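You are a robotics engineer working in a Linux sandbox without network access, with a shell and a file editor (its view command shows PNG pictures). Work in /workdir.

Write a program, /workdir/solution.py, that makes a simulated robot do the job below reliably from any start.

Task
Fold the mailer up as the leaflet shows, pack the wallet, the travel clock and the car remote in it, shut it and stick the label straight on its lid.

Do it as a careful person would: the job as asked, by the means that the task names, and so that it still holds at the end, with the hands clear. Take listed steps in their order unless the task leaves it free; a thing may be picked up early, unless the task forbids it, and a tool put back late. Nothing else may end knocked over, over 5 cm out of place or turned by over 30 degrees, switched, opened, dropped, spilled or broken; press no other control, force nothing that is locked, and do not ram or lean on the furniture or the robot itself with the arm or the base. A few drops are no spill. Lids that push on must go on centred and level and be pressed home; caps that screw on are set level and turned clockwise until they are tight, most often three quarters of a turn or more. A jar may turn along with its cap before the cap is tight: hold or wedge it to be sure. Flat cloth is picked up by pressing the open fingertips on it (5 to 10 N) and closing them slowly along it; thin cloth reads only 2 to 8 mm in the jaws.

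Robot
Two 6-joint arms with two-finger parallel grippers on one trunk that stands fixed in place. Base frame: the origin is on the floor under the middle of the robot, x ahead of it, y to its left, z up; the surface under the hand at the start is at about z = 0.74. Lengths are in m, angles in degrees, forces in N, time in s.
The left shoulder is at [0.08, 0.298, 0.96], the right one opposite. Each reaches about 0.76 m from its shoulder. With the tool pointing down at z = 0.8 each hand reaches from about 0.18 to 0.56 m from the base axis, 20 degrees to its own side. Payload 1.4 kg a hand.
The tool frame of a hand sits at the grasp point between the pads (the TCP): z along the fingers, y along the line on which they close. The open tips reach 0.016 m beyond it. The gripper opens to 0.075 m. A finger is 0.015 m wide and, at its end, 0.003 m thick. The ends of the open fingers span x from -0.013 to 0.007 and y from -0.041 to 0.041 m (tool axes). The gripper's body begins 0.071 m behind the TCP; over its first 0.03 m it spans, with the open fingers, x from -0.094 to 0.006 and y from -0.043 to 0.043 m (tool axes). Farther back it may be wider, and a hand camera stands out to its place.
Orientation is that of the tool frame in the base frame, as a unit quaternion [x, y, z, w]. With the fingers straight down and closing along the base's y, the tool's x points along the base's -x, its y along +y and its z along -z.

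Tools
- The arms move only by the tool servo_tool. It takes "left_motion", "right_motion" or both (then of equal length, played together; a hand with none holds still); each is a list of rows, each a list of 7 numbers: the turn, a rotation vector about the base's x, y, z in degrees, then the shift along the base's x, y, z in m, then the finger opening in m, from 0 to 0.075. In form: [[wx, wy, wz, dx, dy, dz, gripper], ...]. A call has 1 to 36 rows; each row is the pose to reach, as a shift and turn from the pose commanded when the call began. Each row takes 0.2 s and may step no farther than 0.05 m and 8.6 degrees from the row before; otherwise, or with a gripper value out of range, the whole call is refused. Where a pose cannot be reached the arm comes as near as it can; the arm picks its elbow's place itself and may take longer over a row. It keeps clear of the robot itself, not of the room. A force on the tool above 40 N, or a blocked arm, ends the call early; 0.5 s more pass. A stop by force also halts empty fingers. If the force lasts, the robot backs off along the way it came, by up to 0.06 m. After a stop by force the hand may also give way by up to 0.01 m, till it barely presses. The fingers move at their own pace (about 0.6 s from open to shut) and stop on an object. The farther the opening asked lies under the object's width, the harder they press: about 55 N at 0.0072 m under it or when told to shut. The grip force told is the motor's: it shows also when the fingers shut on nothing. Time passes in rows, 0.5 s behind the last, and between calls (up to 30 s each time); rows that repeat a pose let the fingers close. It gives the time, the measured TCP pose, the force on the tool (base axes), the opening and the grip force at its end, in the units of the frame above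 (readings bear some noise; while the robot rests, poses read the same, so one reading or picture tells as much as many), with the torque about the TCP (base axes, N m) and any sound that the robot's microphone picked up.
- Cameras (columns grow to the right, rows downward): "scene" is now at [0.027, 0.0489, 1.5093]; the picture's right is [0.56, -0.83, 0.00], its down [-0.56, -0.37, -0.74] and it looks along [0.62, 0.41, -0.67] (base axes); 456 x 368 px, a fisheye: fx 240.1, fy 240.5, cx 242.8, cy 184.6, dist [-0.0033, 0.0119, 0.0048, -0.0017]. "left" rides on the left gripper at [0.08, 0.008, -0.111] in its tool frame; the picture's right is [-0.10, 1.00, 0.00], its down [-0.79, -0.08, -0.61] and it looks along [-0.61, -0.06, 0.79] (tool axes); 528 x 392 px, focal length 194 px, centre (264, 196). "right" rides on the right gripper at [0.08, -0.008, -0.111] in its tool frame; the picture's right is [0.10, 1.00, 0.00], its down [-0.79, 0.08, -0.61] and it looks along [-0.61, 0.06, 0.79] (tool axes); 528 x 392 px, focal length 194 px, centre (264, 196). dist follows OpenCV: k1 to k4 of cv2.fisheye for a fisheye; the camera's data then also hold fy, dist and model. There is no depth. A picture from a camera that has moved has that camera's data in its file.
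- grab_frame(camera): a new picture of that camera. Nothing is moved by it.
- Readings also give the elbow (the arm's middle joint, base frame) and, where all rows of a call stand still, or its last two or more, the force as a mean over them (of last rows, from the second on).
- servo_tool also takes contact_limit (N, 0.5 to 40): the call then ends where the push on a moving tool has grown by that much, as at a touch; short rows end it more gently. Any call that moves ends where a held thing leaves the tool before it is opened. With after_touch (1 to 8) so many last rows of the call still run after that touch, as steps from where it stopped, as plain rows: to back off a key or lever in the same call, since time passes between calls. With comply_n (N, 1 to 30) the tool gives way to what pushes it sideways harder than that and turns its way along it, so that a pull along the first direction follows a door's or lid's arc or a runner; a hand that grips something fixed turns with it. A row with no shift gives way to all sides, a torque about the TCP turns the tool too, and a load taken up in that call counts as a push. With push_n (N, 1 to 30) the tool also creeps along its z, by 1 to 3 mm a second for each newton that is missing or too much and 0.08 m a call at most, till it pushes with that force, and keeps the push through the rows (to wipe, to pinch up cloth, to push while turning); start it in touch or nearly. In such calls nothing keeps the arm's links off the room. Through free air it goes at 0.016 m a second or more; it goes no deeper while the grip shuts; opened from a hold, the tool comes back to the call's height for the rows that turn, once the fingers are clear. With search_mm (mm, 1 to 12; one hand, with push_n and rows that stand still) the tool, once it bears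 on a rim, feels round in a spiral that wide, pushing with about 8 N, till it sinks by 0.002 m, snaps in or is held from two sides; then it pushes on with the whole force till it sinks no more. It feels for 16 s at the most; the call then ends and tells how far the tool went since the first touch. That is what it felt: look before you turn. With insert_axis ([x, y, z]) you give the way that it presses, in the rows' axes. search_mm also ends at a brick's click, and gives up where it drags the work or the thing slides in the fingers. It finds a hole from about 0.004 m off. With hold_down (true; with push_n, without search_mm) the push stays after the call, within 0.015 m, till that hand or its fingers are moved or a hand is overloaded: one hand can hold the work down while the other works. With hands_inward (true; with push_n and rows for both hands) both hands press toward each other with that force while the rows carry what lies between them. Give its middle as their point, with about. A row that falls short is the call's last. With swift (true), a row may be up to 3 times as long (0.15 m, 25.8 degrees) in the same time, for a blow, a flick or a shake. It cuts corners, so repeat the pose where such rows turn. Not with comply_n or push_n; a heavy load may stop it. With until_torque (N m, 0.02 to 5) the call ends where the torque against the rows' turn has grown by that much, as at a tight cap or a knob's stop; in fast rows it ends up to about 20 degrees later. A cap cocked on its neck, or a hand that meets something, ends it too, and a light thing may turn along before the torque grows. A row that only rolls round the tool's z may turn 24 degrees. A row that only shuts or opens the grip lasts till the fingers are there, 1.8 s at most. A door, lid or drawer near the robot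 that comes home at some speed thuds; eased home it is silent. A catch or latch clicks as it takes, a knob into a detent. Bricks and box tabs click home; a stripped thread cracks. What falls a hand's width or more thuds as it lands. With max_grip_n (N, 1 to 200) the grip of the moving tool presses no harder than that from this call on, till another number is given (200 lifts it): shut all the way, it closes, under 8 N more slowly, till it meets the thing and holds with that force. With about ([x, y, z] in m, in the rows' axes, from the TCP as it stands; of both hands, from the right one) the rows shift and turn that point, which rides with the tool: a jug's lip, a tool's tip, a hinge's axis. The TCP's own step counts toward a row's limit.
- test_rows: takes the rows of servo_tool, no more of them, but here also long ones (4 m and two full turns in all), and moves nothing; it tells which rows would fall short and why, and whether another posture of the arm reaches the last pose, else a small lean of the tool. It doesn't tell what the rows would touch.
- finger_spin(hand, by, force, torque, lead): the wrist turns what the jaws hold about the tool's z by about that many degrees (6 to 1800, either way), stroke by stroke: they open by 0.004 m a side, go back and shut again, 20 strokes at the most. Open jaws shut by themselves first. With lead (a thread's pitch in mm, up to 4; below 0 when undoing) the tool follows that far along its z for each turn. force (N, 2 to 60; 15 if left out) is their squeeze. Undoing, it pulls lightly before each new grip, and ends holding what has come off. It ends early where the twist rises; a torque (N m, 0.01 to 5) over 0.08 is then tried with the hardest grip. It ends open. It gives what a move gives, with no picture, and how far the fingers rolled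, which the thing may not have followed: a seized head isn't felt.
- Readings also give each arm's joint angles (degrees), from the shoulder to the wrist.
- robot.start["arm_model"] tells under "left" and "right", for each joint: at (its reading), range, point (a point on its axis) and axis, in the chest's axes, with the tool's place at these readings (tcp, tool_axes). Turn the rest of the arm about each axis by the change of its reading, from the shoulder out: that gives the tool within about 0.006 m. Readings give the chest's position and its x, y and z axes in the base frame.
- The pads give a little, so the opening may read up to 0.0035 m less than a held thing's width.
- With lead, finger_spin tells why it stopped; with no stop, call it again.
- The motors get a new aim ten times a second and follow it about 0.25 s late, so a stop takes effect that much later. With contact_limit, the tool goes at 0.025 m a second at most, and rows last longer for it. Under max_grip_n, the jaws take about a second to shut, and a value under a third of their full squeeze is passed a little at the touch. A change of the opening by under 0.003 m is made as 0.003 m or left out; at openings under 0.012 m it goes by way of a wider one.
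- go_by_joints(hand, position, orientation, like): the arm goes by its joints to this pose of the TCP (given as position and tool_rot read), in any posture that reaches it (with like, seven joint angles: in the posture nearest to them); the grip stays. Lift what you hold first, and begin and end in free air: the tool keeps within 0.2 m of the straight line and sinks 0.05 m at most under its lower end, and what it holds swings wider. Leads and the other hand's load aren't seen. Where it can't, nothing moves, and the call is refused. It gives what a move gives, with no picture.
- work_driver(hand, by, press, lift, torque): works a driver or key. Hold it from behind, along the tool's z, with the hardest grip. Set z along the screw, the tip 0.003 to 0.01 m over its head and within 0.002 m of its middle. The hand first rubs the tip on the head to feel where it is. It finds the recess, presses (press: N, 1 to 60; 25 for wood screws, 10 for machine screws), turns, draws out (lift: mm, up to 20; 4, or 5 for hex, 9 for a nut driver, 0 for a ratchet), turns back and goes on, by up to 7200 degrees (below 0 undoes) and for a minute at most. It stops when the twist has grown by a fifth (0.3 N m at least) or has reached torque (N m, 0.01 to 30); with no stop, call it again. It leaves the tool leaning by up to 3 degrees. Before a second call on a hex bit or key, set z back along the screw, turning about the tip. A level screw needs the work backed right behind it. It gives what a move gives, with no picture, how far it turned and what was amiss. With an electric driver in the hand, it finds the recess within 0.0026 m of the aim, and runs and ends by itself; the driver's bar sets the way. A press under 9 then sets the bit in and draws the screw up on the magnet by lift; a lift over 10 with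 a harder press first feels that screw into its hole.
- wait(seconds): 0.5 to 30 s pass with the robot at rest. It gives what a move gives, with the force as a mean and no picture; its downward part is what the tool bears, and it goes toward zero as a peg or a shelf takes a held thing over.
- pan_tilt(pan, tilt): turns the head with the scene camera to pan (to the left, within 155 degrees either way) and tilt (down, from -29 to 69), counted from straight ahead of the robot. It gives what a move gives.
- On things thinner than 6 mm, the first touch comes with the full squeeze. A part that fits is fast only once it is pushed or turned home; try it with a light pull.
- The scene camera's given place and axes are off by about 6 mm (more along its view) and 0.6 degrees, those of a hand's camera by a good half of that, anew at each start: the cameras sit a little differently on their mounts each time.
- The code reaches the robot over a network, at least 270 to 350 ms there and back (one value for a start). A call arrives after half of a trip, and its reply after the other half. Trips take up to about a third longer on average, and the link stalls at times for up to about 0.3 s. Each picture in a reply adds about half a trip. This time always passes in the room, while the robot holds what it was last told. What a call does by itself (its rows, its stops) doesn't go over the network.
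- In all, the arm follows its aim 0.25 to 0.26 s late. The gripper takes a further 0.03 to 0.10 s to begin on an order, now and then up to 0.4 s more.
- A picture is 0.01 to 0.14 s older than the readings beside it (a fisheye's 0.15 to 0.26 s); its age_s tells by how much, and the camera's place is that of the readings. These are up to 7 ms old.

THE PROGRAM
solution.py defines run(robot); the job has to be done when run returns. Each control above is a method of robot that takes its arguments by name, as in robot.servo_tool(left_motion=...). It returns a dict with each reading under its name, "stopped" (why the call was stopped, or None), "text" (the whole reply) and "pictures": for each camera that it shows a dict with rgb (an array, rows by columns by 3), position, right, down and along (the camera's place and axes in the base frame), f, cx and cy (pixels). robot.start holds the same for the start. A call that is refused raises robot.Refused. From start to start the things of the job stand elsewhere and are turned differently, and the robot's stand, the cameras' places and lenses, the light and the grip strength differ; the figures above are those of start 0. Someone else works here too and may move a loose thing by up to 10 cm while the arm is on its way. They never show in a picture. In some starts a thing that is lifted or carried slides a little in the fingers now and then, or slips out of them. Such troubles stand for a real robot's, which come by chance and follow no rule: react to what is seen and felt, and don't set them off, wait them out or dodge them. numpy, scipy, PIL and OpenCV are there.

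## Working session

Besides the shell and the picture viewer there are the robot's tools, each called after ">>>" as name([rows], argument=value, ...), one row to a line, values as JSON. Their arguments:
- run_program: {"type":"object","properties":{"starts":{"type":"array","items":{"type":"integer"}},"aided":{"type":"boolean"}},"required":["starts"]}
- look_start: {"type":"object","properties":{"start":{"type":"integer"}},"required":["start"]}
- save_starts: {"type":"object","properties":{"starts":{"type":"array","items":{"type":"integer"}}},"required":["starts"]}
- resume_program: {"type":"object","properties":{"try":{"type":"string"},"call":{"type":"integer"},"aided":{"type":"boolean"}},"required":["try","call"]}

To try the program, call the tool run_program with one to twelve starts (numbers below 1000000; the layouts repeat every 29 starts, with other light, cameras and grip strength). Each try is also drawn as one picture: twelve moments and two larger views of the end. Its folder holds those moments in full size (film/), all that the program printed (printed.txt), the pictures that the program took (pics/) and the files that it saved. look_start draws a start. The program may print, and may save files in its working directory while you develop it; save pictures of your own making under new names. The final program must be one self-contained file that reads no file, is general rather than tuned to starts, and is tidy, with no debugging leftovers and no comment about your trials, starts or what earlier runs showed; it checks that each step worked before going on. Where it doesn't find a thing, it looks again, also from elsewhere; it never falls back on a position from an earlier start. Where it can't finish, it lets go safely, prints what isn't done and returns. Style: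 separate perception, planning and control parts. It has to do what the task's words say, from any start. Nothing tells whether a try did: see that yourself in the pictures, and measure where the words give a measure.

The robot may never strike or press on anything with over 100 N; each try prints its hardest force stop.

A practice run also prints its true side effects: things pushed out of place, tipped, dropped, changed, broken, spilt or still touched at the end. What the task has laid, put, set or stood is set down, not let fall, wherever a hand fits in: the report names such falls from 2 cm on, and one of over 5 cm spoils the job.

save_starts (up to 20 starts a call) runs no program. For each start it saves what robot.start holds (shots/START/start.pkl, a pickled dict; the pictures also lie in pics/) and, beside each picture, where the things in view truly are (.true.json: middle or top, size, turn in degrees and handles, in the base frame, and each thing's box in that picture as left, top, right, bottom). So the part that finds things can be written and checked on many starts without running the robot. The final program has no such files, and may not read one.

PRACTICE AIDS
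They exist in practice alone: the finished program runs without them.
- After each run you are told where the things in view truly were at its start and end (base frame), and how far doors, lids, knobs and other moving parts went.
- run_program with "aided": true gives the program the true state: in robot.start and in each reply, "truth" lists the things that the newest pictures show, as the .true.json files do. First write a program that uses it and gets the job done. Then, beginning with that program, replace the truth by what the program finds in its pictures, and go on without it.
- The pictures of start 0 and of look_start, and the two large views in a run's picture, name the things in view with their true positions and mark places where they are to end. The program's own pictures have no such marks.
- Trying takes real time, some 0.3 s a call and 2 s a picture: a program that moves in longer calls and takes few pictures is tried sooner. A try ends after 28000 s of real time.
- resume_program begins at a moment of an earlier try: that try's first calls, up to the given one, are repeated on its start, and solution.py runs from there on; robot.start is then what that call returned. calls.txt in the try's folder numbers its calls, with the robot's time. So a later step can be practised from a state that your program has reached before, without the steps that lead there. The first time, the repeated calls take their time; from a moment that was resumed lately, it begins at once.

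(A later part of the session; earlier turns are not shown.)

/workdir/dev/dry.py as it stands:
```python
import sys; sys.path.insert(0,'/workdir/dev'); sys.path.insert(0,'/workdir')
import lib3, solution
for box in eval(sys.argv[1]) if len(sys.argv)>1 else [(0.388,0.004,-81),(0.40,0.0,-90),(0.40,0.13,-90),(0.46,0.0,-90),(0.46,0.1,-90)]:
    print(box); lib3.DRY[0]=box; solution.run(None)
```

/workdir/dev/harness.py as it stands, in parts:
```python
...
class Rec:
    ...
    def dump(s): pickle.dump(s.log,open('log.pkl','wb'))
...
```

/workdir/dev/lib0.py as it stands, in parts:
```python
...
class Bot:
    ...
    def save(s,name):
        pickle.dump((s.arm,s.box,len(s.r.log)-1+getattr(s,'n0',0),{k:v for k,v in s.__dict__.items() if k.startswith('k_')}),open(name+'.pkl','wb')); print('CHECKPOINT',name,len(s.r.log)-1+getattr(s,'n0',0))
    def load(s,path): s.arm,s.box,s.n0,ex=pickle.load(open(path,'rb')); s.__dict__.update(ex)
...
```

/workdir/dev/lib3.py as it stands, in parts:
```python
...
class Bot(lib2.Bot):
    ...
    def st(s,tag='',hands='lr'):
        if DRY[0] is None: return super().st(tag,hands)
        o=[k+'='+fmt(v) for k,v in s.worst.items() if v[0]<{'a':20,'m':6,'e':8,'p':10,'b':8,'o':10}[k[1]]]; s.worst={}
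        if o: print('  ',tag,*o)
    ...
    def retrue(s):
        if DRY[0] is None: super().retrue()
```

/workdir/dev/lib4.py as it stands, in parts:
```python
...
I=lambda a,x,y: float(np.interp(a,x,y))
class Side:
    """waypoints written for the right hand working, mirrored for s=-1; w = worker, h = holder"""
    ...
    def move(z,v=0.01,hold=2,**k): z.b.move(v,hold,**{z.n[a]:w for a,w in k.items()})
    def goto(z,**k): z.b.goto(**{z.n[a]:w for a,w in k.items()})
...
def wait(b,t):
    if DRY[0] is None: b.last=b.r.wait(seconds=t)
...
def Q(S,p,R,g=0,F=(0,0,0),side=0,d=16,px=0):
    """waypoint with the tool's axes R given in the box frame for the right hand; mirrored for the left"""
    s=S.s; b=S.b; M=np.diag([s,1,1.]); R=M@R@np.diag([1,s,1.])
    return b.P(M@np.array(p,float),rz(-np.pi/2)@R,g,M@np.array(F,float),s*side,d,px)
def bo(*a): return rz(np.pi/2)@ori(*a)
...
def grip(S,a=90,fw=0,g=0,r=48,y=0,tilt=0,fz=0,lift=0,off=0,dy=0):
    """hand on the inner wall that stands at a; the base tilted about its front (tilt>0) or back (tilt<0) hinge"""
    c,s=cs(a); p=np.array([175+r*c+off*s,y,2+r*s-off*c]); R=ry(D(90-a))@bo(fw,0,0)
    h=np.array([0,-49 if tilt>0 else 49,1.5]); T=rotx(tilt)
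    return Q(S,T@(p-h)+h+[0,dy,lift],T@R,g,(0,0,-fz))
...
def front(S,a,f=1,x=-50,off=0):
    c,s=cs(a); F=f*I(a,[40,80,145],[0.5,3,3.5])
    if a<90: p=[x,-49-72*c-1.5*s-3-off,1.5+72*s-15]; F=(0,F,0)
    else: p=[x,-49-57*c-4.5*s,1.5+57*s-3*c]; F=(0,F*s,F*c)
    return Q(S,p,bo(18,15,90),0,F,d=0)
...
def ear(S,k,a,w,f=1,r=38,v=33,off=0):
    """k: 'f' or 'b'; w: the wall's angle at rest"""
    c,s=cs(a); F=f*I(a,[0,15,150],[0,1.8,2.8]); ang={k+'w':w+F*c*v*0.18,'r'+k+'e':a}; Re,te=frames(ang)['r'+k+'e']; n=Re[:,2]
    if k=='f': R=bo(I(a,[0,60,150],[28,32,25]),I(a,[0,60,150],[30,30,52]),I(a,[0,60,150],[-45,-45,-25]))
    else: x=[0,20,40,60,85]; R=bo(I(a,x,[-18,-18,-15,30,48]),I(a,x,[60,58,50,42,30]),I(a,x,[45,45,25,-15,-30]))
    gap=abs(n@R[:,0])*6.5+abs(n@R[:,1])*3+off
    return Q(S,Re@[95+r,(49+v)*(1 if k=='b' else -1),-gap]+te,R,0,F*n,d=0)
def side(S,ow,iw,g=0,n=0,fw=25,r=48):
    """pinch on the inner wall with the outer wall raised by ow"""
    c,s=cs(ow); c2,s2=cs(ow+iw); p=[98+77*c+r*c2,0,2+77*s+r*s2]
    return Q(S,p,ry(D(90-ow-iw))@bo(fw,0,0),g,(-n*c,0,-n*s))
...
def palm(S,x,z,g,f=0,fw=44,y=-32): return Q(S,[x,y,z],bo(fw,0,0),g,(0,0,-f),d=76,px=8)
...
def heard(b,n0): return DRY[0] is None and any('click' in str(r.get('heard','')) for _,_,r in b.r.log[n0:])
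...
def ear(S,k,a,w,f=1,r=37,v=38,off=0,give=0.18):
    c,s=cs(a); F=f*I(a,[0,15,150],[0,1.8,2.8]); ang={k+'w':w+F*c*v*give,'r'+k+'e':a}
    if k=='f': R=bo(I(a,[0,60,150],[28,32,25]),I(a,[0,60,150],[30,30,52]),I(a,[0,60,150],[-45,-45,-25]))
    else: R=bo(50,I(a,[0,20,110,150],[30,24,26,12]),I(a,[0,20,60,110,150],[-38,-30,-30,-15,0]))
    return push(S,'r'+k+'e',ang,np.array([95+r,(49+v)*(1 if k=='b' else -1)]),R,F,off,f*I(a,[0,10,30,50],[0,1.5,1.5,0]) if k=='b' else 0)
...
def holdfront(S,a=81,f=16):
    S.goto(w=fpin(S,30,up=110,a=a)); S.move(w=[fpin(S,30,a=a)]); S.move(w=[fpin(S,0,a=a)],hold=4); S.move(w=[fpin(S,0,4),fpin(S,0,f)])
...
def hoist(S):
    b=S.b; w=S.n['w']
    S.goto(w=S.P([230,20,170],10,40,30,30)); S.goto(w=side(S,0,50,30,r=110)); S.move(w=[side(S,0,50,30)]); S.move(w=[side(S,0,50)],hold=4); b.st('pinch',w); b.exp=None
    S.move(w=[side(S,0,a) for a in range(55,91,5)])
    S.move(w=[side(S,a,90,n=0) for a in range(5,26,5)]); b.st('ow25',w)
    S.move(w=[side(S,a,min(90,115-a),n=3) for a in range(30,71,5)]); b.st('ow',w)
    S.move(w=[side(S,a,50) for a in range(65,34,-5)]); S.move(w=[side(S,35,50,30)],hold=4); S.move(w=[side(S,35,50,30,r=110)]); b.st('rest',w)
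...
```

```bash
cd /workdir; python3 - <<'E'
import pickle
for run in ('057','058','059','061','062'):
    try: L=pickle.load(open(f'runs/{run}_start11/log.pkl','rb'))
    except Exception as e: print(run,e); continue
    print(run); prev=None
    for i,(n,k,r) in enumerate(L):
        if 'truth' not in r or n=='grab_frame': continue
        T={''.join(w[0] for w in t['name'].split()[1:]):t['now'] for t in r['truth'] if 'now' in t}
        s=' '.join('%s=%.1f'%(k,T[k]) for k in ('fw','bw','row','rwt','riw','rfe','rbe') if k in T)
        key=[round(T.get(k,0)/2) for k in ('fw','bw','rwt','riw')]
        if key!=prev or r.get('heard'): print(' ',i,s,r.get('heard',''))
        prev=key
E
```

```text
057
  0 row=90.3 rwt=51.4 riw=121.4 rfe=90.0 rbe=89.9 
  2 row=90.3 rwt=54.4 riw=121.3 rfe=90.0 rbe=89.9 
  3 row=90.3 rwt=56.7 riw=120.2 rfe=90.0 rbe=89.9 
  4 row=90.3 rwt=57.1 riw=120.0 rfe=89.9 rbe=89.9 
  6 row=90.0 rwt=65.1 riw=113.3 rfe=89.5 rbe=89.5 
  7 row=89.9 rwt=69.4 riw=109.5 rfe=89.5 rbe=89.4 
  8 row=89.8 rwt=70.3 riw=108.6 rfe=89.4 rbe=89.4 
  11 row=90.0 rwt=68.4 riw=111.7 rfe=89.5 rbe=89.5 
  12 row=89.5 rwt=77.8 riw=101.5 rfe=89.3 rbe=89.3 
  15 row=89.7 rwt=74.0 riw=105.2 rfe=89.4 rbe=89.4 
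  16 row=89.7 rwt=72.6 riw=106.6 rbe=89.4 
058
  0 row=89.7 rwt=72.4 riw=106.7 rfe=89.4 rbe=89.4 
  1 fw=81.4 row=89.8 rwt=71.9 riw=107.2 rfe=89.4 
  3 fw=91.1 row=89.9 rwt=71.5 riw=107.6 rfe=89.5 rbe=89.7 
  6 fw=90.8 bw=79.4 rwt=71.4 rbe=89.7 
  7 rwt=71.4 rbe=89.7 
  9 rwt=71.1 riw=108.1 
  11 row=89.9 rwt=70.6 rbe=89.5 
  12 row=89.9 rwt=70.6 riw=108.5 rbe=89.5 
  15 row=89.8 rwt=72.0 riw=107.2 rfe=89.5 rbe=89.4 
  16 row=90.0 rwt=81.0 riw=98.3 rfe=89.5 rbe=89.5 click
  17 row=90.3 rwt=89.5 riw=90.7 rfe=89.9 rbe=89.9 
  22 bw=88.2 row=89.7 riw=89.1 rfe=89.4 rbe=89.4 
  23 bw=88.2 row=89.5 riw=88.0 rfe=89.4 rbe=89.4 
  25 row=89.6 riw=87.9 rfe=89.4 rbe=89.4 
059
  0 row=89.6 rwt=91.5 riw=87.9 rbe=89.4 
  4 fw=88.4 bw=88.2 row=89.6 rwt=91.6 riw=88.8 rfe=89.4 rbe=89.4 
061
  0 row=89.6 rwt=91.5 riw=87.9 rbe=89.4 
  2 row=89.7 rwt=91.0 riw=89.4 rfe=89.4 rbe=89.4 
  4 fw=88.4 bw=88.2 row=89.6 rwt=90.9 riw=89.5 rfe=89.4 rbe=89.4 
  6 row=89.6 rwt=90.9 riw=89.5 rfe=89.4 rbe=89.4 
  8 row=90.0 rwt=91.1 riw=89.3 rfe=89.5 rbe=89.5 
  13 fw=88.4 bw=88.7 row=89.6 rwt=91.1 riw=89.3 rfe=89.4 rbe=89.4 
  14 row=89.6 rwt=91.1 riw=89.3 rfe=89.4 rbe=89.4 
  15 fw=88.7 row=89.7 rwt=91.1 riw=89.3 rfe=89.4 rbe=89.4 
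  18 fw=88.7 bw=88.7 row=89.7 rwt=91.1 riw=89.3 rfe=89.4 rbe=89.4 
  20 fw=88.7 row=89.7 rwt=91.1 riw=89.3 rfe=89.4 rbe=89.4 
  22 row=89.6 rwt=91.1 riw=89.3 rfe=89.4 rbe=89.4 
  23 row=89.7 rwt=89.8 riw=90.6 rfe=89.4 rbe=89.4 
  26 fw=88.7 bw=87.6 row=89.7 rwt=89.8 riw=90.6 rfe=89.4 rbe=89.4 
  28 row=89.9 rwt=89.8 riw=90.7 rfe=89.5 rbe=89.5 
062
  0 row=89.6 rwt=91.5 riw=87.9 rbe=89.4 
  2 row=89.7 rwt=91.0 riw=89.4 rfe=89.4 rbe=89.4 
  4 fw=88.4 bw=88.2 row=89.6 rwt=91.0 riw=89.4 rfe=89.4 rbe=89.4 
  6 row=89.6 rwt=91.0 riw=89.4 rfe=89.4 rbe=89.4 
  10 bw=89.2 row=89.6 rwt=91.2 riw=89.2 rfe=89.4 rbe=89.4 
  12 row=89.6 rwt=91.2 riw=89.2 rfe=89.4 rbe=89.4 
  13 fw=88.4 bw=89.2 row=89.6 rwt=91.2 riw=89.2 rfe=89.4 rbe=89.4 
  14 row=89.6 rwt=91.2 riw=89.2 rfe=89.4 rbe=89.4 
  15 fw=88.9 row=89.6 rwt=91.3 riw=89.1 rfe=89.4 rbe=89.4 
  18 fw=88.9 bw=89.2 row=89.6 rwt=91.3 riw=89.1 rfe=89.4 rbe=89.4 
  20 fw=88.9 row=89.6 rwt=91.3 riw=89.1 rfe=89.4 rbe=89.4 
  22 row=89.6 rwt=91.3 riw=89.1 rfe=89.4 rbe=89.4 
  23 row=90.4 rwt=94.4 riw=86.0 rfe=89.9 rbe=89.9 
  24 row=90.3 rwt=61.7 riw=118.0 rfe=89.9 rbe=89.9 
  26 fw=88.9 bw=89.2 row=90.3 rwt=61.1 riw=118.6 rfe=89.9 rbe=89.9 
  27 fw=88.9 bw=89.2 row=90.3 rwt=61.0 riw=118.7 rfe=89.9 rbe=89.9 
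  28 row=90.3 rwt=60.8 riw=118.8 rfe=89.9 rbe=89.9 
  31 row=90.3 rwt=60.6 riw=119.1 rfe=89.9 rbe=89.9 
  42 row=90.3 rwt=60.8 riw=118.8 rfe=89.9 rbe=89.9 
  44 row=90.3 rwt=60.4 riw=119.2 rfe=89.9 rbe=89.9 
  45 row=90.3 rwt=61.3 riw=118.5 rfe=89.9 rbe=89.9 
```

```bash
cd /workdir; cat > solution.py <<'E'
import sys; sys.path.insert(0,'/workdir/dev')
from lib4 import *
def run(robot):
    b=Bot(robot); b.load('/workdir/runs/064_start11/walls.pkl'); R,L=Side(b,1),Side(b,-1)
    def fw(t): print(t,b.ang().get('fw'),b.last['time_s'],round(time.time()-t0))
    t0=time.time()
    try:
        b.retrue()
        for k in range(3):
            b.move(r=[front(R,a) for a in range(80,146,5)]); fw('peak'); b.move(r=[front(R,a,0) for a in range(140,69,-10)]); fw('rest')
        b.move(r=[front(R,a) for a in range(80,146,5)]); wait(b,30); wait(b,30); fw('peak'); b.move(r=[front(R,a,0) for a in range(140,69,-10)]); fw('rest'); wait(b,30); fw('later')
    finally: b.r.dump()
E
```

```text
(no output)
```

>>> resume_program(try="064_start11", call=101, aided=true)

```text
start 11: the program ran to its end; ended at 391 s after 11 calls; force stops 0; side effects: post box left inner is still touched; picture: runs/065_start11/film.png
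truly, at the start (base frame, m): mailer middle [0.388, 0.004, 0.741], turned -81.0 degrees; wallet middle [0.401, 0.49, 0.748], turned 153.0 degrees; mailer inside top [0.392, 0.005, 0.743], turned -81.0 degrees; travel clock middle [0.325, 0.33, 0.748], turned 50.0 degrees; car remote middle [0.535, -0.195, 0.748], turned 34.0 degrees; label middle [0.376, -0.354, 0.815], turned -106.0 degrees; mailer left inner wall middle [0.355, 0.213, 0.741], turned to -0.0 degrees (shut 90.0, open 0.0); mailer left wall top middle [0.361, 0.175, 0.741], turned to -0.0 degrees (shut 90.0, open 0.0); mailer left outer wall middle [0.367, 0.137, 0.741], turned to -0.0 degrees (shut 90.0, open 0.0); label feeder middle [0.422, -0.367, 0.777], turned -106.0 degrees; mailer left back ear middle [0.451, 0.133, 0.741], turned to 0.0 degrees (shut 90.0, open 0.0); mailer left front ear middle [0.288, 0.107, 0.741], turned to -0.0 degrees (shut 90.0, open 0.0); mailer left lid wing middle [0.534, 0.142, 0.741], turned to 0.0 degrees (shut 90.0, open 0.0); mailer back wall middle [0.471, 0.018, 0.741], turned to -0.0 degrees (shut 90.0, open 0.0); mailer front wall middle [0.305, -0.009, 0.741], turned to 0.0 degrees (shut 90.0, open 0.0); mailer lid middle [0.553, 0.031, 0.741], turned to -0.0 degrees (shut 90.0, open 0.0)
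truly, at the end (base frame, m): mailer middle [0.41, 0.035, 0.742], turned -89.0 degrees; wallet middle [0.401, 0.49, 0.748], turned 153.0 degrees; mailer inside top [0.414, 0.035, 0.743], turned -89.0 degrees; travel clock middle [0.325, 0.33, 0.748], turned 50.0 degrees; car remote middle [0.535, -0.195, 0.748], turned 34.0 degrees; mailer left inner wall middle [0.407, 0.223, 0.774], turned to 71.0 degrees (shut 90.0, open 0.0); mailer left wall top middle [0.407, 0.208, 0.741], turned to 0.1 degrees (shut 90.0, open 0.0); mailer front wall middle [0.357, 0.034, 0.776], turned to 82.6 degrees (shut 90.0, open 0.0); mailer left outer wall middle [0.408, 0.169, 0.741], turned to -0.0 degrees (shut 90.0, open 0.0); mailer left front ear middle [0.353, 0.151, 0.775], turned to -3.3 degrees (shut 90.0, open 0.0); mailer left back ear middle [0.464, 0.153, 0.775], turned to -1.3 degrees (shut 90.0, open 0.0); mailer left lid wing middle [0.472, 0.149, 0.858], turned to 0.0 degrees (shut 90.0, open 0.0); mailer back wall middle [0.466, 0.036, 0.777], turned to 79.3 degrees (shut 90.0, open 0.0); mailer lid middle [0.474, 0.036, 0.859], turned to 8.6 degrees (shut 90.0, open 0.0); mailer right front ear middle [0.358, -0.082, 0.775], turned to -3.3 degrees (shut 90.0, open 0.0); mailer tuck flap middle [0.476, 0.036, 0.938], turned to 1.4 degrees (shut 90.0, open 0.0)
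truly, parts that move: mailer left inner wall turns from 90 (shut) to 0 (open) degrees: -0 at the start, -0 to 73.2 on the way, 71 at the end; mailer left wall top turns from 90 (shut) to 0 (open) degrees: -0 at the start, -0 to 8.9 on the way, 0.1 at the end; mailer left outer wall turns from 90 (shut) to 0 (open) degrees: -0 at the start, -0.1 to 6.1 on the way, -0 at the end; mailer left back ear turns from 90 (shut) to 0 (open) degrees: 0 at the start, -8 to 0 on the way, -1.3 at the end; mailer left front ear turns from 90 (shut) to 0 (open) degrees: -0 at the start, -15.2 to 0.3 on the way, -3.3 at the end; mailer left lid wing turns from 90 (shut) to 0 (open) degrees: 0 at the start, 0 to 0 on the way, 0 at the end; mailer back wall turns from 90 (shut) to 0 (open) degrees: -0 at the start, -0 to 79.6 on the way, 79.3 at the end; mailer front wall turns from 90 (shut) to 0 (open) degrees: 0 at the start, 0 to 144.1 on the way, 82.6 at the end
peak 139.3 268.7 8
rest 82.5 272.9 17
peak 139.0 277.1 25
rest 82.5 281.4 32
peak 139.2 285.6 40
rest 82.5 289.9 47
peak 140.9 355.7 167
rest 82.6 359.9 174
later 82.6 390.8 216
```

```bash
cd /workdir; cat >> dev/lib4.py <<'E'
def ears(S,st,bw,fw):
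    b=S.b; w=S.n['w']; b.exp=st; b.skip=('fw',w+'be',w+'fe',S.n['h']+'iw'); W={'b':bw,'f':fw}
    E=lambda k,a,*p,**kw: ear(S,k,a,W[k],*p,give=0.18*(W[k]<85),**kw)
    S.goto(w=S.P([200,60,110],50,30,-38)); S.move(0.02,w=[E('b',0,0,off=14,r=60,v=50),E('b',0,0,off=4)]); b.st('at be',''); b.exp=None
    S.move(0.005,w=[E('b',a) for a in range(5,146,5)]+[E('b',a,0) for a in range(140,69,-10)]+[E('b',70,0,v=100,off=10)]); b.st('be','')
    S.goto(w=E('f',0,v=100,off=15)); S.move(w=[E('f',0,off=12)])
    S.move(0.005,w=[E('f',a) for a in range(5,146,5)]+[E('f',a,0) for a in range(140,69,-10)]+[E('f',70,0,v=100,off=10)]); b.st('fe','')
    st.update({w+'fe':88,w+'be':88})
def roll(S,stop=False):
    b=S.b; h={'r':'right','l':'left'}[S.n['w']]; w=S.n['w']
    def K(x,z,ln,g=75,F=(0,0,0),y=5): return Q(S,[x,y,z],ry(D(ln))@bo(36,0,0),g,F,side=1,d=0)
    def V(ow,th,L,F=2):
        u=np.array(cs(ow)); n=np.array([-u[1],u[0]]); t=I(th,[105,170],[12,55]); A=[98,1.5]+72*u+6*np.array(cs(ow+t))
        P=A+48*np.array(cs(ow+th))+2*np.array(cs(ow+th-90)); O=[98,1.5]+L*u-1.5*n; d=O-P
        return K(*P,np.degrees(np.arctan2(-d[1],d[0])),np.hypot(*d),(F*n[0],0,F*n[1]),I(th,[105,170],[5,10]))
    S.move(0.02,w=[K(200,150,30,20),K(197,90,30,20)]); b.st('near','')
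    S.move(0.006,w=[K(170,94,40,45),K(134,97,50,F=(-1,0,0)),K(112,83,50,F=(-1,0,-1))]); b.st('over','')
    S.move(0.006,w=[V(45,105,66,1)],hold=3); b.st('caught','')
    S.move(0.005,w=[V(a,I(a,[45,65],[105,98]),I(a,[45,70],[66,55])) for a in range(50,91,5)]); b.st('up','')
    S.move(0.004,w=[V(90,t,I(t,[100,165],[55,29]),1) for t in range(105,166,5)],hold=3); b.st('165','')
    S.move(w=[palm(S,95,88,16)],hold=3); b.st('16','')
    if not stop: latch(S)
def latch(S):
    b=S.b; w=S.n['w']; n0=len(b.r.log)
    S.move(0.004,w=[palm(S,95,76,13,3),palm(S,95,75,13,20)],hold=1); b.st('p20',w)
    for k in range(2):
        S.move(w=[palm(S,95,75,0,20)],hold=3); b.st('shut',w)
        S.move(w=[palm(S,95,75,16,20)],hold=3); b.st('open',w)
        if heard(b,n0): break
        S.move(w=[palm(S,95,75,16,30)],hold=2); b.st('p30',w)
        if heard(b,n0): break
E
cat > solution.py <<'E'
import sys; sys.path.insert(0,'/workdir/dev')
from lib4 import *
def run(robot):
    b=Bot(robot); b.load('/workdir/runs/064_start11/walls.pkl'); R,L=Side(b,1),Side(b,-1)
    try:
        b.retrue(); st=dict(fw=82,bw=79,l=9,liw=72,riw=50); b.move(0.03,r=[R.P([-50,-100,130],20,15,90)]); b.goto(r=R.P([150,-80,170],30,20,20))
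        ears(R,st,79,82); st.update(fw=62,bw=59); b.retrue(); b.exp=st; hoist(R); b.save('raisedR'); roll(R,True); b.save('V'); latch(R); b.save('pressed')
    finally: b.r.dump()
E
python3 dev/dry.py "[(0.41,0.035,-89)]"
```

```text
(0.41, 0.035, -89)
   at be lb=0:f+/liw rb=2:rail/riw
   pinch lb=0:f+/liw rb=0:f+/riw
   p30 ro=-2:offset
   shut ro=10:offset
   p30 ro=-2:offset
```

```bash
cd /workdir; sed -i 's/palm(S,95,75,16,30)\],hold=2/palm(S,95,75,16,27)],hold=2/' dev/lib4.py
```

```text
(no output)
```

>>> resume_program(try="064_start11", call=101, aided=true)

```text
start 11: the program ran to its end; ended at 369 s after 33 calls; force stops 0; side effects: post box is still touched; post box right side is still touched; post box left inner is still touched; picture: runs/066_start11/film.png
truly, at the start (base frame, m): mailer middle [0.388, 0.004, 0.741], turned -81.0 degrees; wallet middle [0.401, 0.49, 0.748], turned 153.0 degrees; mailer inside top [0.392, 0.005, 0.743], turned -81.0 degrees; travel clock middle [0.325, 0.33, 0.748], turned 50.0 degrees; car remote middle [0.535, -0.195, 0.748], turned 34.0 degrees; label middle [0.376, -0.354, 0.815], turned -106.0 degrees; mailer left inner wall middle [0.355, 0.213, 0.741], turned to -0.0 degrees (shut 90.0, open 0.0); mailer left wall top middle [0.361, 0.175, 0.741], turned to -0.0 degrees (shut 90.0, open 0.0); mailer left outer wall middle [0.367, 0.137, 0.741], turned to -0.0 degrees (shut 90.0, open 0.0); label feeder middle [0.422, -0.367, 0.777], turned -106.0 degrees; mailer left back ear middle [0.451, 0.133, 0.741], turned to 0.0 degrees (shut 90.0, open 0.0); mailer left front ear middle [0.288, 0.107, 0.741], turned to -0.0 degrees (shut 90.0, open 0.0); mailer left lid wing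 middle [0.534, 0.142, 0.741], turned to 0.0 degrees (shut 90.0, open 0.0); mailer back wall middle [0.471, 0.018, 0.741], turned to -0.0 degrees (shut 90.0, open 0.0); mailer front wall middle [0.305, -0.009, 0.741], turned to 0.0 degrees (shut 90.0, open 0.0); mailer lid middle [0.553, 0.031, 0.741], turned to -0.0 degrees (shut 90.0, open 0.0)
truly, at the end (base frame, m): mailer middle [0.41, 0.036, 0.742], turned -89.0 degrees; wallet middle [0.401, 0.49, 0.748], turned 153.0 degrees; mailer inside top [0.414, 0.036, 0.743], turned -89.0 degrees; travel clock middle [0.325, 0.33, 0.748], turned 50.0 degrees; car remote middle [0.535, -0.195, 0.748], turned 34.0 degrees; mailer left inner wall middle [0.406, 0.223, 0.774], turned to 71.0 degrees (shut 90.0, open 0.0); mailer right outer wall middle [0.413, -0.098, 0.742], turned to 0.1 degrees (shut 90.0, open 0.0); mailer left wall top middle [0.406, 0.209, 0.741], turned to 0.1 degrees (shut 90.0, open 0.0); mailer right back ear middle [0.461, -0.069, 0.78], turned to 59.7 degrees (shut 90.0, open 0.0); mailer right front ear middle [0.36, -0.082, 0.775], turned to 4.8 degrees (shut 90.0, open 0.0); mailer left outer wall middle [0.407, 0.17, 0.741], turned to -0.0 degrees (shut 90.0, open 0.0); mailer right wall top middle [0.414, -0.137, 0.742], turned to -0.6 degrees (shut 90.0, open 0.0); mailer left front ear middle [0.352, 0.151, 0.775], turned to -3.3 degrees (shut 90.0, open 0.0); mailer right inner wall middle [0.414, -0.166, 0.765], turned to 43.3 degrees (shut 90.0, open 0.0); mailer left back ear middle [0.473, 0.154, 0.771], turned to -1.3 degrees (shut 90.0, open 0.0); mailer front wall middle [0.356, 0.035, 0.776], turned to 81.0 degrees (shut 90.0, open 0.0)
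truly, parts that move: mailer left inner wall turns from 90 (shut) to 0 (open) degrees: -0 at the start, -0 to 72.6 on the way, 71 at the end; mailer left wall top turns from 90 (shut) to 0 (open) degrees: -0 at the start, -0 to 8.5 on the way, 0.1 at the end; mailer left outer wall turns from 90 (shut) to 0 (open) degrees: -0 at the start, -0.1 to 2.8 on the way, -0 at the end; mailer left back ear turns from 90 (shut) to 0 (open) degrees: 0 at the start, -1.3 to 0 on the way, -1.3 at the end; mailer left front ear turns from 90 (shut) to 0 (open) degrees: -0 at the start, -3.4 to -0 on the way, -3.3 at the end; mailer left lid wing turns from 90 (shut) to 0 (open) degrees: 0 at the start, 0 to 0 on the way, 0 at the end; mailer back wall turns from 90 (shut) to 0 (open) degrees: -0 at the start, -0 to 79.3 on the way, 60.3 at the end; mailer front wall turns from 90 (shut) to 0 (open) degrees: 0 at the start, 0 to 119.5 on the way, 81 at the end
at be bw=79 fw=83 lfe=-3 liw=71 riw=49 [0 0 2] 0 0
be bw=59 fw=83 lfe=-3 liw=71 rbe=74 rfe=-3 riw=49 [ 0 -2  2] 0 0
fe bw=59 fw=83 lfe=-3 liw=71 rbe=74 rfe=5 riw=49 [0 1 2] 0 0
pinch r [205  -2  37] [1 0 1] bw=59 fw=83 lfe=-3 liw=71 rbe=74 rfe=5 riw=49 [0 0 2] 0 0
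ow25 r [152   0  81] [ 4 -4  0] bw=60 fw=82 lfe=-3 liw=71 low=3 lwt=3 rbe=74 rfe=5 riw=98 row=4 rwt=10 [ 0  1 15] 1 6
ow r [134  -4 119] [ 8 -2  1] bw=59 fw=81 lfe=-3 liw=73 low=3 lwt=8 rbe=74 rfe=5 riw=97 row=4 rwt=10 [-4 -1 36] 0 13
rest r [170   1 156] [-1  0 -1] bw=60 fw=81 lfe=-3 liw=71 rbe=73 rfe=5 riw=55 [-1 -1  2] 0 0
CHECKPOINT raisedR 121
near bw=60 fw=81 lfe=-3 liw=71 rbe=73 rfe=5 riw=55 [-1 -1  2] 0 0
over bw=60 fw=81 lfe=-3 liw=71 rbe=73 rfe=5 riw=39 rwt=-2 [-1 -1  2] 0 0
caught bw=60 fw=81 lfe=-3 liw=71 rbe=73 rfe=5 riw=43 rwt=-2 [-1 -1  2] 0 0
up bw=60 fw=81 lfe=-3 liw=71 rbe=73 rfe=5 [-1 -1  2] 0 0
165 bw=60 fw=81 lfe=-3 liw=71 rbe=73 rfe=5 rwt=-2 [-1 -1  2] 0 0
16 bw=60 fw=81 lfe=-3 liw=71 rbe=67 rfe=5 riw=43 rwt=-2 [-1 -1  2] 0 0
CHECKPOINT V 127
p20 r [104 -47  56] [ 1 -2 16] bw=62 fw=81 lfe=-3 liw=71 rbe=60 rfe=5 riw=43 [-1 -1  2] 0 0
shut r [ 99 -47  56] [-1 -2 13] bw=62 fw=81 lfe=-3 liw=71 rbe=60 rfe=5 riw=43 [-1 -1  2] 0 0
open r [103 -47  55] [ 0 -2 14] bw=62 fw=81 lfe=-3 liw=71 rbe=60 rfe=5 riw=43 [-1 -1  2] 0 0
p30 r [103 -49  54] [ 0 -5 22] bw=62 fw=81 lfe=-3 liw=71 rbe=60 rfe=5 riw=43 [-1 -1  2] 0 0
shut r [ 98 -47  55] [-1 -3 13] bw=62 fw=81 lfe=-3 liw=71 rbe=60 rfe=5 riw=43 [-1 -1  2] 0 0
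open r [101 -46  55] [ 0 -4 15] bw=62 fw=81 lfe=-3 liw=71 rbe=60 rfe=5 riw=43 [-1 -1  2] 0 0
p30 r [101 -48  53] [ 1 -4 22] bw=62 fw=81 lfe=-3 liw=71 rbe=60 rfe=5 riw=43 [-1 -1  2] 0 0
CHECKPOINT pressed 134
```

```bash
cd /workdir; cp solution.py dev/s066.py; cat > solution.py <<'E'
import time
def run(robot):
    t=time.time(); robot.wait(seconds=20); print(round(t%1000),round(time.time()%1000))
E
```

```text
(no output)
```

>>> run_program(starts=[11,15,19,0], aided=true)

```text
start 11: the program ran to its end; ended at 21 s after 1 calls; force stops 0; side effects: none; picture: runs/067_start11/film.png
truly, at the start (base frame, m): mailer middle [0.388, 0.004, 0.741], turned -81.0 degrees; wallet middle [0.401, 0.49, 0.748], turned 153.0 degrees; mailer inside top [0.392, 0.005, 0.743], turned -81.0 degrees; travel clock middle [0.325, 0.33, 0.748], turned 50.0 degrees; car remote middle [0.535, -0.195, 0.748], turned 34.0 degrees; label middle [0.376, -0.354, 0.815], turned -106.0 degrees; mailer left inner wall middle [0.355, 0.213, 0.741], turned to -0.0 degrees (shut 90.0, open 0.0); mailer left wall top middle [0.361, 0.175, 0.741], turned to -0.0 degrees (shut 90.0, open 0.0); mailer left outer wall middle [0.367, 0.137, 0.741], turned to -0.0 degrees (shut 90.0, open 0.0); label feeder middle [0.422, -0.367, 0.777], turned -106.0 degrees; mailer left back ear middle [0.451, 0.133, 0.741], turned to 0.0 degrees (shut 90.0, open 0.0); mailer left front ear middle [0.288, 0.107, 0.741], turned to -0.0 degrees (shut 90.0, open 0.0); mailer left lid wing middle [0.534, 0.142, 0.741], turned to 0.0 degrees (shut 90.0, open 0.0); mailer back wall middle [0.471, 0.018, 0.741], turned to -0.0 degrees (shut 90.0, open 0.0); mailer front wall middle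 [0.305, -0.009, 0.741], turned to 0.0 degrees (shut 90.0, open 0.0); mailer lid middle [0.553, 0.031, 0.741], turned to -0.0 degrees (shut 90.0, open 0.0)
truly, at the end (base frame, m): mailer middle [0.388, 0.004, 0.741], turned -81.0 degrees; wallet middle [0.401, 0.49, 0.748], turned 153.0 degrees; mailer inside top [0.392, 0.005, 0.743], turned -81.0 degrees; travel clock middle [0.325, 0.33, 0.748], turned 50.0 degrees; car remote middle [0.535, -0.195, 0.748], turned 34.0 degrees; label middle [0.376, -0.354, 0.815], turned -106.0 degrees; mailer left inner wall middle [0.355, 0.213, 0.741], turned to -0.0 degrees (shut 90.0, open 0.0); mailer left wall top middle [0.361, 0.175, 0.741], turned to -0.0 degrees (shut 90.0, open 0.0); mailer left outer wall middle [0.367, 0.137, 0.741], turned to -0.0 degrees (shut 90.0, open 0.0); label feeder middle [0.422, -0.367, 0.777], turned -106.0 degrees; mailer left back ear middle [0.451, 0.133, 0.741], turned to 0.0 degrees (shut 90.0, open 0.0); mailer left front ear middle [0.288, 0.107, 0.741], turned to -0.0 degrees (shut 90.0, open 0.0); mailer left lid wing middle [0.534, 0.142, 0.741], turned to 0.0 degrees (shut 90.0, open 0.0); mailer back wall middle [0.471, 0.018, 0.741], turned to -0.0 degrees (shut 90.0, open 0.0); mailer front wall middle [0.305, -0.009, 0.741], turned to 0.0 degrees (shut 90.0, open 0.0); mailer lid middle [0.553, 0.031, 0.741], turned to -0.0 degrees (shut 90.0, open 0.0)
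truly, parts that move: mailer left inner wall turns from 90 (shut) to 0 (open) degrees: -0 at the start, -0 to -0 on the way, -0 at the end; mailer left wall top turns from 90 (shut) to 0 (open) degrees: -0 at the start, -0 to -0 on the way, -0 at the end; mailer left outer wall turns from 90 (shut) to 0 (open) degrees: -0 at the start, -0 to -0 on the way, -0 at the end; mailer left back ear turns from 90 (shut) to 0 (open) degrees: 0 at the start, 0 to 0 on the way, 0 at the end; mailer left front ear turns from 90 (shut) to 0 (open) degrees: -0 at the start, -0 to -0 on the way, -0 at the end; mailer left lid wing turns from 90 (shut) to 0 (open) degrees: 0 at the start, 0 to 0 on the way, 0 at the end; mailer back wall turns from 90 (shut) to 0 (open) degrees: -0 at the start, -0 to -0 on the way, -0 at the end; mailer front wall turns from 90 (shut) to 0 (open) degrees: 0 at the start, 0 to 0 on the way, 0 at the end
811 820

start 15: the program ran to its end; ended at 21 s after 1 calls; force stops 0; side effects: none; picture: runs/067_start15/film.png
truly, at the start (base frame, m): mailer middle [0.346, 0.007, 0.741], turned -93.0 degrees; wallet middle [0.241, 0.212, 0.748], turned -102.0 degrees; mailer inside top [0.35, 0.007, 0.743], turned -93.0 degrees; travel clock middle [0.315, 0.443, 0.748], turned -124.0 degrees; car remote middle [0.22, -0.339, 0.748], turned 77.0 degrees; label middle [0.51, -0.266, 0.815], turned -85.0 degrees; mailer right outer wall middle [0.34, -0.127, 0.741], turned to -0.0 degrees (shut 90.0, open 0.0); mailer right wall top middle [0.338, -0.166, 0.741], turned to -0.0 degrees (shut 90.0, open 0.0); mailer right front ear middle [0.258, -0.105, 0.741], turned to -0.0 degrees (shut 90.0, open 0.0); mailer right inner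 wall middle [0.336, -0.204, 0.741], turned to -0.0 degrees (shut 90.0, open 0.0); mailer right back ear middle [0.423, -0.114, 0.741], turned to 0.0 degrees (shut 90.0, open 0.0); mailer left front ear middle [0.269, 0.127, 0.741], turned to -0.0 degrees (shut 90.0, open 0.0); mailer left outer wall middle [0.353, 0.141, 0.741], turned to -0.0 degrees (shut 90.0, open 0.0); mailer left wall top middle [0.355, 0.179, 0.741], turned to -0.0 degrees (shut 90.0, open 0.0); mailer front wall middle [0.262, 0.011, 0.741], turned to 0.0 degrees (shut 90.0, open 0.0); mailer left inner wall middle [0.357, 0.217, 0.741], turned to -0.0 degrees (shut 90.0, open 0.0)
truly, at the end (base frame, m): mailer middle [0.346, 0.007, 0.741], turned -93.0 degrees; wallet middle [0.241, 0.212, 0.748], turned -102.0 degrees; mailer inside top [0.35, 0.007, 0.743], turned -93.0 degrees; travel clock middle [0.315, 0.443, 0.748], turned -124.0 degrees; car remote middle [0.22, -0.339, 0.748], turned 77.0 degrees; label middle [0.51, -0.266, 0.815], turned -85.0 degrees; mailer right outer wall middle [0.34, -0.127, 0.741], turned to -0.0 degrees (shut 90.0, open 0.0); mailer right wall top middle [0.338, -0.166, 0.741], turned to -0.0 degrees (shut 90.0, open 0.0); mailer right front ear middle [0.258, -0.105, 0.741], turned to -0.0 degrees (shut 90.0, open 0.0); mailer right inner wall middle [0.336, -0.204, 0.741], turned to -0.0 degrees (shut 90.0, open 0.0); mailer right back ear middle [0.423, -0.114, 0.741], turned to 0.0 degrees (shut 90.0, open 0.0); mailer left front ear middle [0.269, 0.127, 0.741], turned to -0.0 degrees (shut 90.0, open 0.0); mailer left outer wall middle [0.353, 0.141, 0.741], turned to -0.0 degrees (shut 90.0, open 0.0); mailer left wall top middle [0.355, 0.179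, 0.741], turned to -0.0 degrees (shut 90.0, open 0.0); mailer front wall middle [0.262, 0.011, 0.741], turned to 0.0 degrees (shut 90.0, open 0.0); mailer left inner wall middle [0.357, 0.217, 0.741], turned to -0.0 degrees (shut 90.0, open 0.0)
truly, parts that move: mailer right outer wall turns from 90 (shut) to 0 (open) degrees: -0 at the start, -0 to -0 on the way, -0 at the end; mailer right wall top turns from 90 (shut) to 0 (open) degrees: -0 at the start, -0 to -0 on the way, -0 at the end; mailer right front ear turns from 90 (shut) to 0 (open) degrees: -0 at the start, -0 to -0 on the way, -0 at the end; mailer right inner wall turns from 90 (shut) to 0 (open) degrees: -0 at the start, -0 to -0 on the way, -0 at the end; mailer right back ear turns from 90 (shut) to 0 (open) degrees: 0 at the start, 0 to 0 on the way, 0 at the end; mailer left front ear turns from 90 (shut) to 0 (open) degrees: -0 at the start, -0 to -0 on the way, -0 at the end; mailer left outer wall turns from 90 (shut) to 0 (open) degrees: -0 at the start, -0 to -0 on the way, -0 at the end; mailer left wall top turns from 90 (shut) to 0 (open) degrees: -0 at the start, -0 to -0 on the way, -0 at the end
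811 821

start 19: the program ran to its end; ended at 21 s after 1 calls; force stops 0; side effects: none; picture: runs/067_start19/film.png
truly, at the start (base frame, m): mailer middle [0.383, 0.046, 0.741], turned -81.0 degrees; wallet middle [0.546, 0.337, 0.748], turned -153.0 degrees; mailer inside top [0.387, 0.047, 0.743], turned -81.0 degrees; travel clock middle [0.509, 0.454, 0.748], turned 123.0 degrees; car remote middle [0.536, -0.138, 0.748], turned -5.0 degrees; label middle [0.394, -0.334, 0.815], turned -87.0 degrees; mailer left wall top middle [0.357, 0.217, 0.741], turned to -0.0 degrees (shut 90.0, open 0.0); mailer left inner wall middle [0.351, 0.255, 0.741], turned to -0.0 degrees (shut 90.0, open 0.0); mailer left outer wall middle [0.363, 0.179, 0.741], turned to -0.0 degrees (shut 90.0, open 0.0); mailer left back ear middle [0.448, 0.174, 0.741], turned to 0.0 degrees (shut 90.0, open 0.0); mailer left front ear middle [0.284, 0.149, 0.741], turned to -0.0 degrees (shut 90.0, open 0.0); mailer left lid wing middle [0.531, 0.183, 0.741], turned to 0.0 degrees (shut 90.0, open 0.0); label feeder middle [0.442, -0.331, 0.777], turned -87.0 degrees; mailer back wall middle [0.467, 0.059, 0.741], turned to -0.0 degrees (shut 90.0, open 0.0); mailer front wall middle [0.3, 0.033, 0.741], turned to 0.0 degrees (shut 90.0, open 0.0); mailer lid middle [0.549, 0.072, 0.741], turned to -0.0 degrees (shut 90.0, open 0.0)
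truly, at the end (base frame, m): mailer middle [0.383, 0.046, 0.741], turned -81.0 degrees; wallet middle [0.546, 0.337, 0.748], turned -153.0 degrees; mailer inside top [0.387, 0.047, 0.743], turned -81.0 degrees; travel clock middle [0.509, 0.454, 0.748], turned 123.0 degrees; car remote middle [0.536, -0.138, 0.748], turned -5.0 degrees; label middle [0.394, -0.334, 0.815], turned -87.0 degrees; mailer left wall top middle [0.357, 0.217, 0.741], turned to -0.0 degrees (shut 90.0, open 0.0); mailer left inner wall middle [0.351, 0.255, 0.741], turned to -0.0 degrees (shut 90.0, open 0.0); mailer left outer wall middle [0.363, 0.179, 0.741], turned to -0.0 degrees (shut 90.0, open 0.0); mailer left back ear middle [0.448, 0.174, 0.741], turned to 0.0 degrees (shut 90.0, open 0.0); mailer left front ear middle [0.284, 0.149, 0.741], turned to -0.0 degrees (shut 90.0, open 0.0); mailer left lid wing middle [0.531, 0.183, 0.741], turned to 0.0 degrees (shut 90.0, open 0.0); label feeder middle [0.442, -0.331, 0.777], turned -87.0 degrees; mailer back wall middle [0.467, 0.059, 0.741], turned to -0.0 degrees (shut 90.0, open 0.0); mailer front wall middle [0.3, 0.033, 0.741], turned to 0.0 degrees (shut 90.0, open 0.0); mailer lid middle [0.549, 0.072, 0.741], turned to -0.0 degrees (shut 90.0, open 0.0)
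truly, parts that move: mailer left wall top turns from 90 (shut) to 0 (open) degrees: -0 at the start, -0 to -0 on the way, -0 at the end; mailer left inner wall turns from 90 (shut) to 0 (open) degrees: -0 at the start, -0 to -0 on the way, -0 at the end; mailer left outer wall turns from 90 (shut) to 0 (open) degrees: -0 at the start, -0 to -0 on the way, -0 at the end; mailer left back ear turns from 90 (shut) to 0 (open) degrees: 0 at the start, 0 to 0 on the way, 0 at the end; mailer left front ear turns from 90 (shut) to 0 (open) degrees: -0 at the start, -0 to -0 on the way, -0 at the end; mailer left lid wing turns from 90 (shut) to 0 (open) degrees: 0 at the start, 0 to 0 on the way, 0 at the end; mailer back wall turns from 90 (shut) to 0 (open) degrees: -0 at the start, -0 to -0 on the way, -0 at the end; mailer front wall turns from 90 (shut) to 0 (open) degrees: 0 at the start, 0 to 0 on the way, 0 at the end
811 820

start 0: the program ran to its end; ended at 21 s after 1 calls; force stops 0; side effects: none; picture: runs/067_start0/film.png
truly, at the start (base frame, m): mailer middle [0.415, 0.146, 0.741], turned 22.0 degrees; wallet middle [0.37, 0.535, 0.748], turned -57.0 degrees; mailer inside top [0.414, 0.15, 0.743], turned 22.0 degrees; travel clock middle [0.541, 0.518, 0.748], turned -55.0 degrees; car remote middle [0.407, -0.11, 0.748], turned 50.0 degrees; label middle [0.441, -0.235, 0.815], turned -90.0 degrees; mailer left lid wing middle [0.249, 0.259, 0.741], turned to 0.0 degrees (shut 90.0, open 0.0); mailer lid middle [0.353, 0.302, 0.741], turned to -0.0 degrees (shut 90.0, open 0.0); mailer left back ear middle [0.276, 0.18, 0.741], turned to 0.0 degrees (shut 90.0, open 0.0); mailer tuck flap middle [0.324, 0.375, 0.741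], turned to -0.0 degrees (shut 90.0, open 0.0); mailer back wall middle [0.384, 0.225, 0.741], turned to -0.0 degrees (shut 90.0, open 0.0); mailer left outer wall middle [0.291, 0.096, 0.741], turned to -0.0 degrees (shut 90.0, open 0.0); mailer right lid wing middle [0.459, 0.342, 0.741], turned to 0.0 degrees (shut 90.0, open 0.0); mailer left wall top middle [0.254, 0.082, 0.741], turned to -0.0 degrees (shut 90.0, open 0.0); label feeder middle [0.489, -0.235, 0.777], turned -90.0 degrees; mailer right back ear middle [0.493, 0.266, 0.741], turned to 0.0 degrees (shut 90.0, open 0.0)
truly, at the end (base frame, m): mailer middle [0.415, 0.146, 0.741], turned 22.0 degrees; wallet middle [0.37, 0.535, 0.748], turned -57.0 degrees; mailer inside top [0.414, 0.15, 0.743], turned 22.0 degrees; travel clock middle [0.541, 0.518, 0.748], turned -55.0 degrees; car remote middle [0.407, -0.11, 0.748], turned 50.0 degrees; label middle [0.441, -0.235, 0.815], turned -90.0 degrees; mailer left lid wing middle [0.249, 0.259, 0.741], turned to 0.0 degrees (shut 90.0, open 0.0); mailer lid middle [0.353, 0.302, 0.741], turned to -0.0 degrees (shut 90.0, open 0.0); mailer left back ear middle [0.276, 0.18, 0.741], turned to 0.0 degrees (shut 90.0, open 0.0); mailer tuck flap middle [0.324, 0.375, 0.741], turned to -0.0 degrees (shut 90.0, open 0.0); mailer back wall middle [0.384, 0.225, 0.741], turned to -0.0 degrees (shut 90.0, open 0.0); mailer left outer wall middle [0.291, 0.096, 0.741], turned to -0.0 degrees (shut 90.0, open 0.0); mailer right lid wing middle [0.459, 0.342, 0.741], turned to 0.0 degrees (shut 90.0, open 0.0); mailer left wall top middle [0.254, 0.082, 0.741], turned to -0.0 degrees (shut 90.0, open 0.0); label feeder middle [0.489, -0.235, 0.777], turned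 -90.0 degrees; mailer right back ear middle [0.493, 0.266, 0.741], turned to 0.0 degrees (shut 90.0, open 0.0)
truly, parts that move: mailer left lid wing turns from 90 (shut) to 0 (open) degrees: 0 at the start, 0 to 0 on the way, 0 at the end; mailer lid turns from 90 (shut) to 0 (open) degrees: -0 at the start, -0 to -0 on the way, -0 at the end; mailer left back ear turns from 90 (shut) to 0 (open) degrees: 0 at the start, 0 to 0 on the way, 0 at the end; mailer tuck flap turns from 90 (shut) to 0 (open) degrees: -0 at the start, -0 to -0 on the way, -0 at the end; mailer back wall turns from 90 (shut) to 0 (open) degrees: -0 at the start, -0 to -0 on the way, -0 at the end; mailer left outer wall turns from 90 (shut) to 0 (open) degrees: -0 at the start, -0 to -0 on the way, -0 at the end; mailer right lid wing turns from 90 (shut) to 0 (open) degrees: 0 at the start, 0 to 0 on the way, 0 at the end; mailer left wall top turns from 90 (shut) to 0 (open) degrees: -0 at the start, -0 to -0 on the way, -0 at the end
810 820
```

```bash
cd /workdir; cat >> dev/lib4.py <<'E'
def ears(S,st,bw,fw):
    b=S.b; w=S.n['w']; b.exp=st; b.skip=('fw',w+'be',w+'fe',S.n['h']+'iw'); W={'b':bw,'f':fw}
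    E=lambda k,a,*p,**kw: ear(S,k,a,W[k],*p,give=0.18*(W[k]<85),**kw)
    S.goto(w=S.P([200,60,110],50,30,-38)); S.move(0.02,w=[E('b',0,0,off=14,r=60,v=50),E('b',0,0,off=4)]); b.exp=None
    S.move(0.005,w=[E('b',a) for a in range(5,151,5)]); b.st('peak',''); S.move(w=[E('b',a,0) for a in range(140,69,-10)]+[E('b',70,0,v=100,off=10)],hold=0); b.st('be','')
    S.goto(w=E('f',0,v=100,off=15)); S.move(w=[E('f',0,off=12)],hold=0)
    S.move(0.005,w=[E('f',a) for a in range(5,146,5)]); b.st('peak',''); S.move(w=[E('f',a,0) for a in range(140,69,-10)]+[E('f',70,0,v=100,off=10)],hold=0); b.st('fe','')
    st.update({w+'fe':88,w+'be':88})
def hoist(S,fw=25):
    b=S.b; w=S.n['w']; Z=lambda *a,**k: side(S,*a,fw=fw,**k)
    S.goto(w=S.P([230,20,170],10,40,30,30)); S.goto(w=Z(0,50,30,r=110)); S.move(w=[Z(0,50,30)],hold=0); S.move(w=[Z(0,50)],hold=4); b.exp=None
    S.move(w=[Z(0,a) for a in range(55,81,5)]+[Z(a,80) for a in range(5,21,5)]+[Z(a,100-a,n=3) for a in range(25,71,5)]); b.st('ow',w)
    S.move(w=[Z(a,I(a,[35,65],[50,35])) for a in range(65,34,-5)],hold=0); S.move(w=[Z(35,50,30)],hold=3); S.move(0.02,w=[Z(35,50,30,r=110)],hold=0); b.st('rest','')
E
cat > solution.py <<'E'
import sys; sys.path.insert(0,'/workdir/dev')
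from lib4 import *
def run(robot):
    b=Bot(robot); b.load('/workdir/runs/050_start11/walls.pkl'); R,L=Side(b,1),Side(b,-1)
    try:
        b.retrue(); st=dict(fw=81,bw=79,liw=50,riw=50); b.exp=st; b.skip=('liw','fw')
        b.move(l=[grip(L,72,g=0),grip(L,72,g=30),grip(L,55,g=30),grip(L,55,g=30,r=130)],hold=3); b.goto(l=L.P([150,-40,170],10,30,45,30)); b.retrue()
        holdfront(L); st['fw']=90; b.st('anchor',''); b.retrue()
        ears(R,st,79,90); st['bw']=59; b.retrue(); b.exp=st; hoist(R,35); b.save('raisedR'); roll(R,True); b.save('V'); latch(R); b.save('pressed')
    finally: b.r.dump()
E
python3 dev/dry.py "[(0.41,0.035,-89)]"
```

```text
(0.41, 0.035, -89)
   anchor lb=0:f+/fw
   peak lb=0:f+/fw rb=2:rail/riw
   ow lb=0:f+/fw rb=0:f+/riw
```

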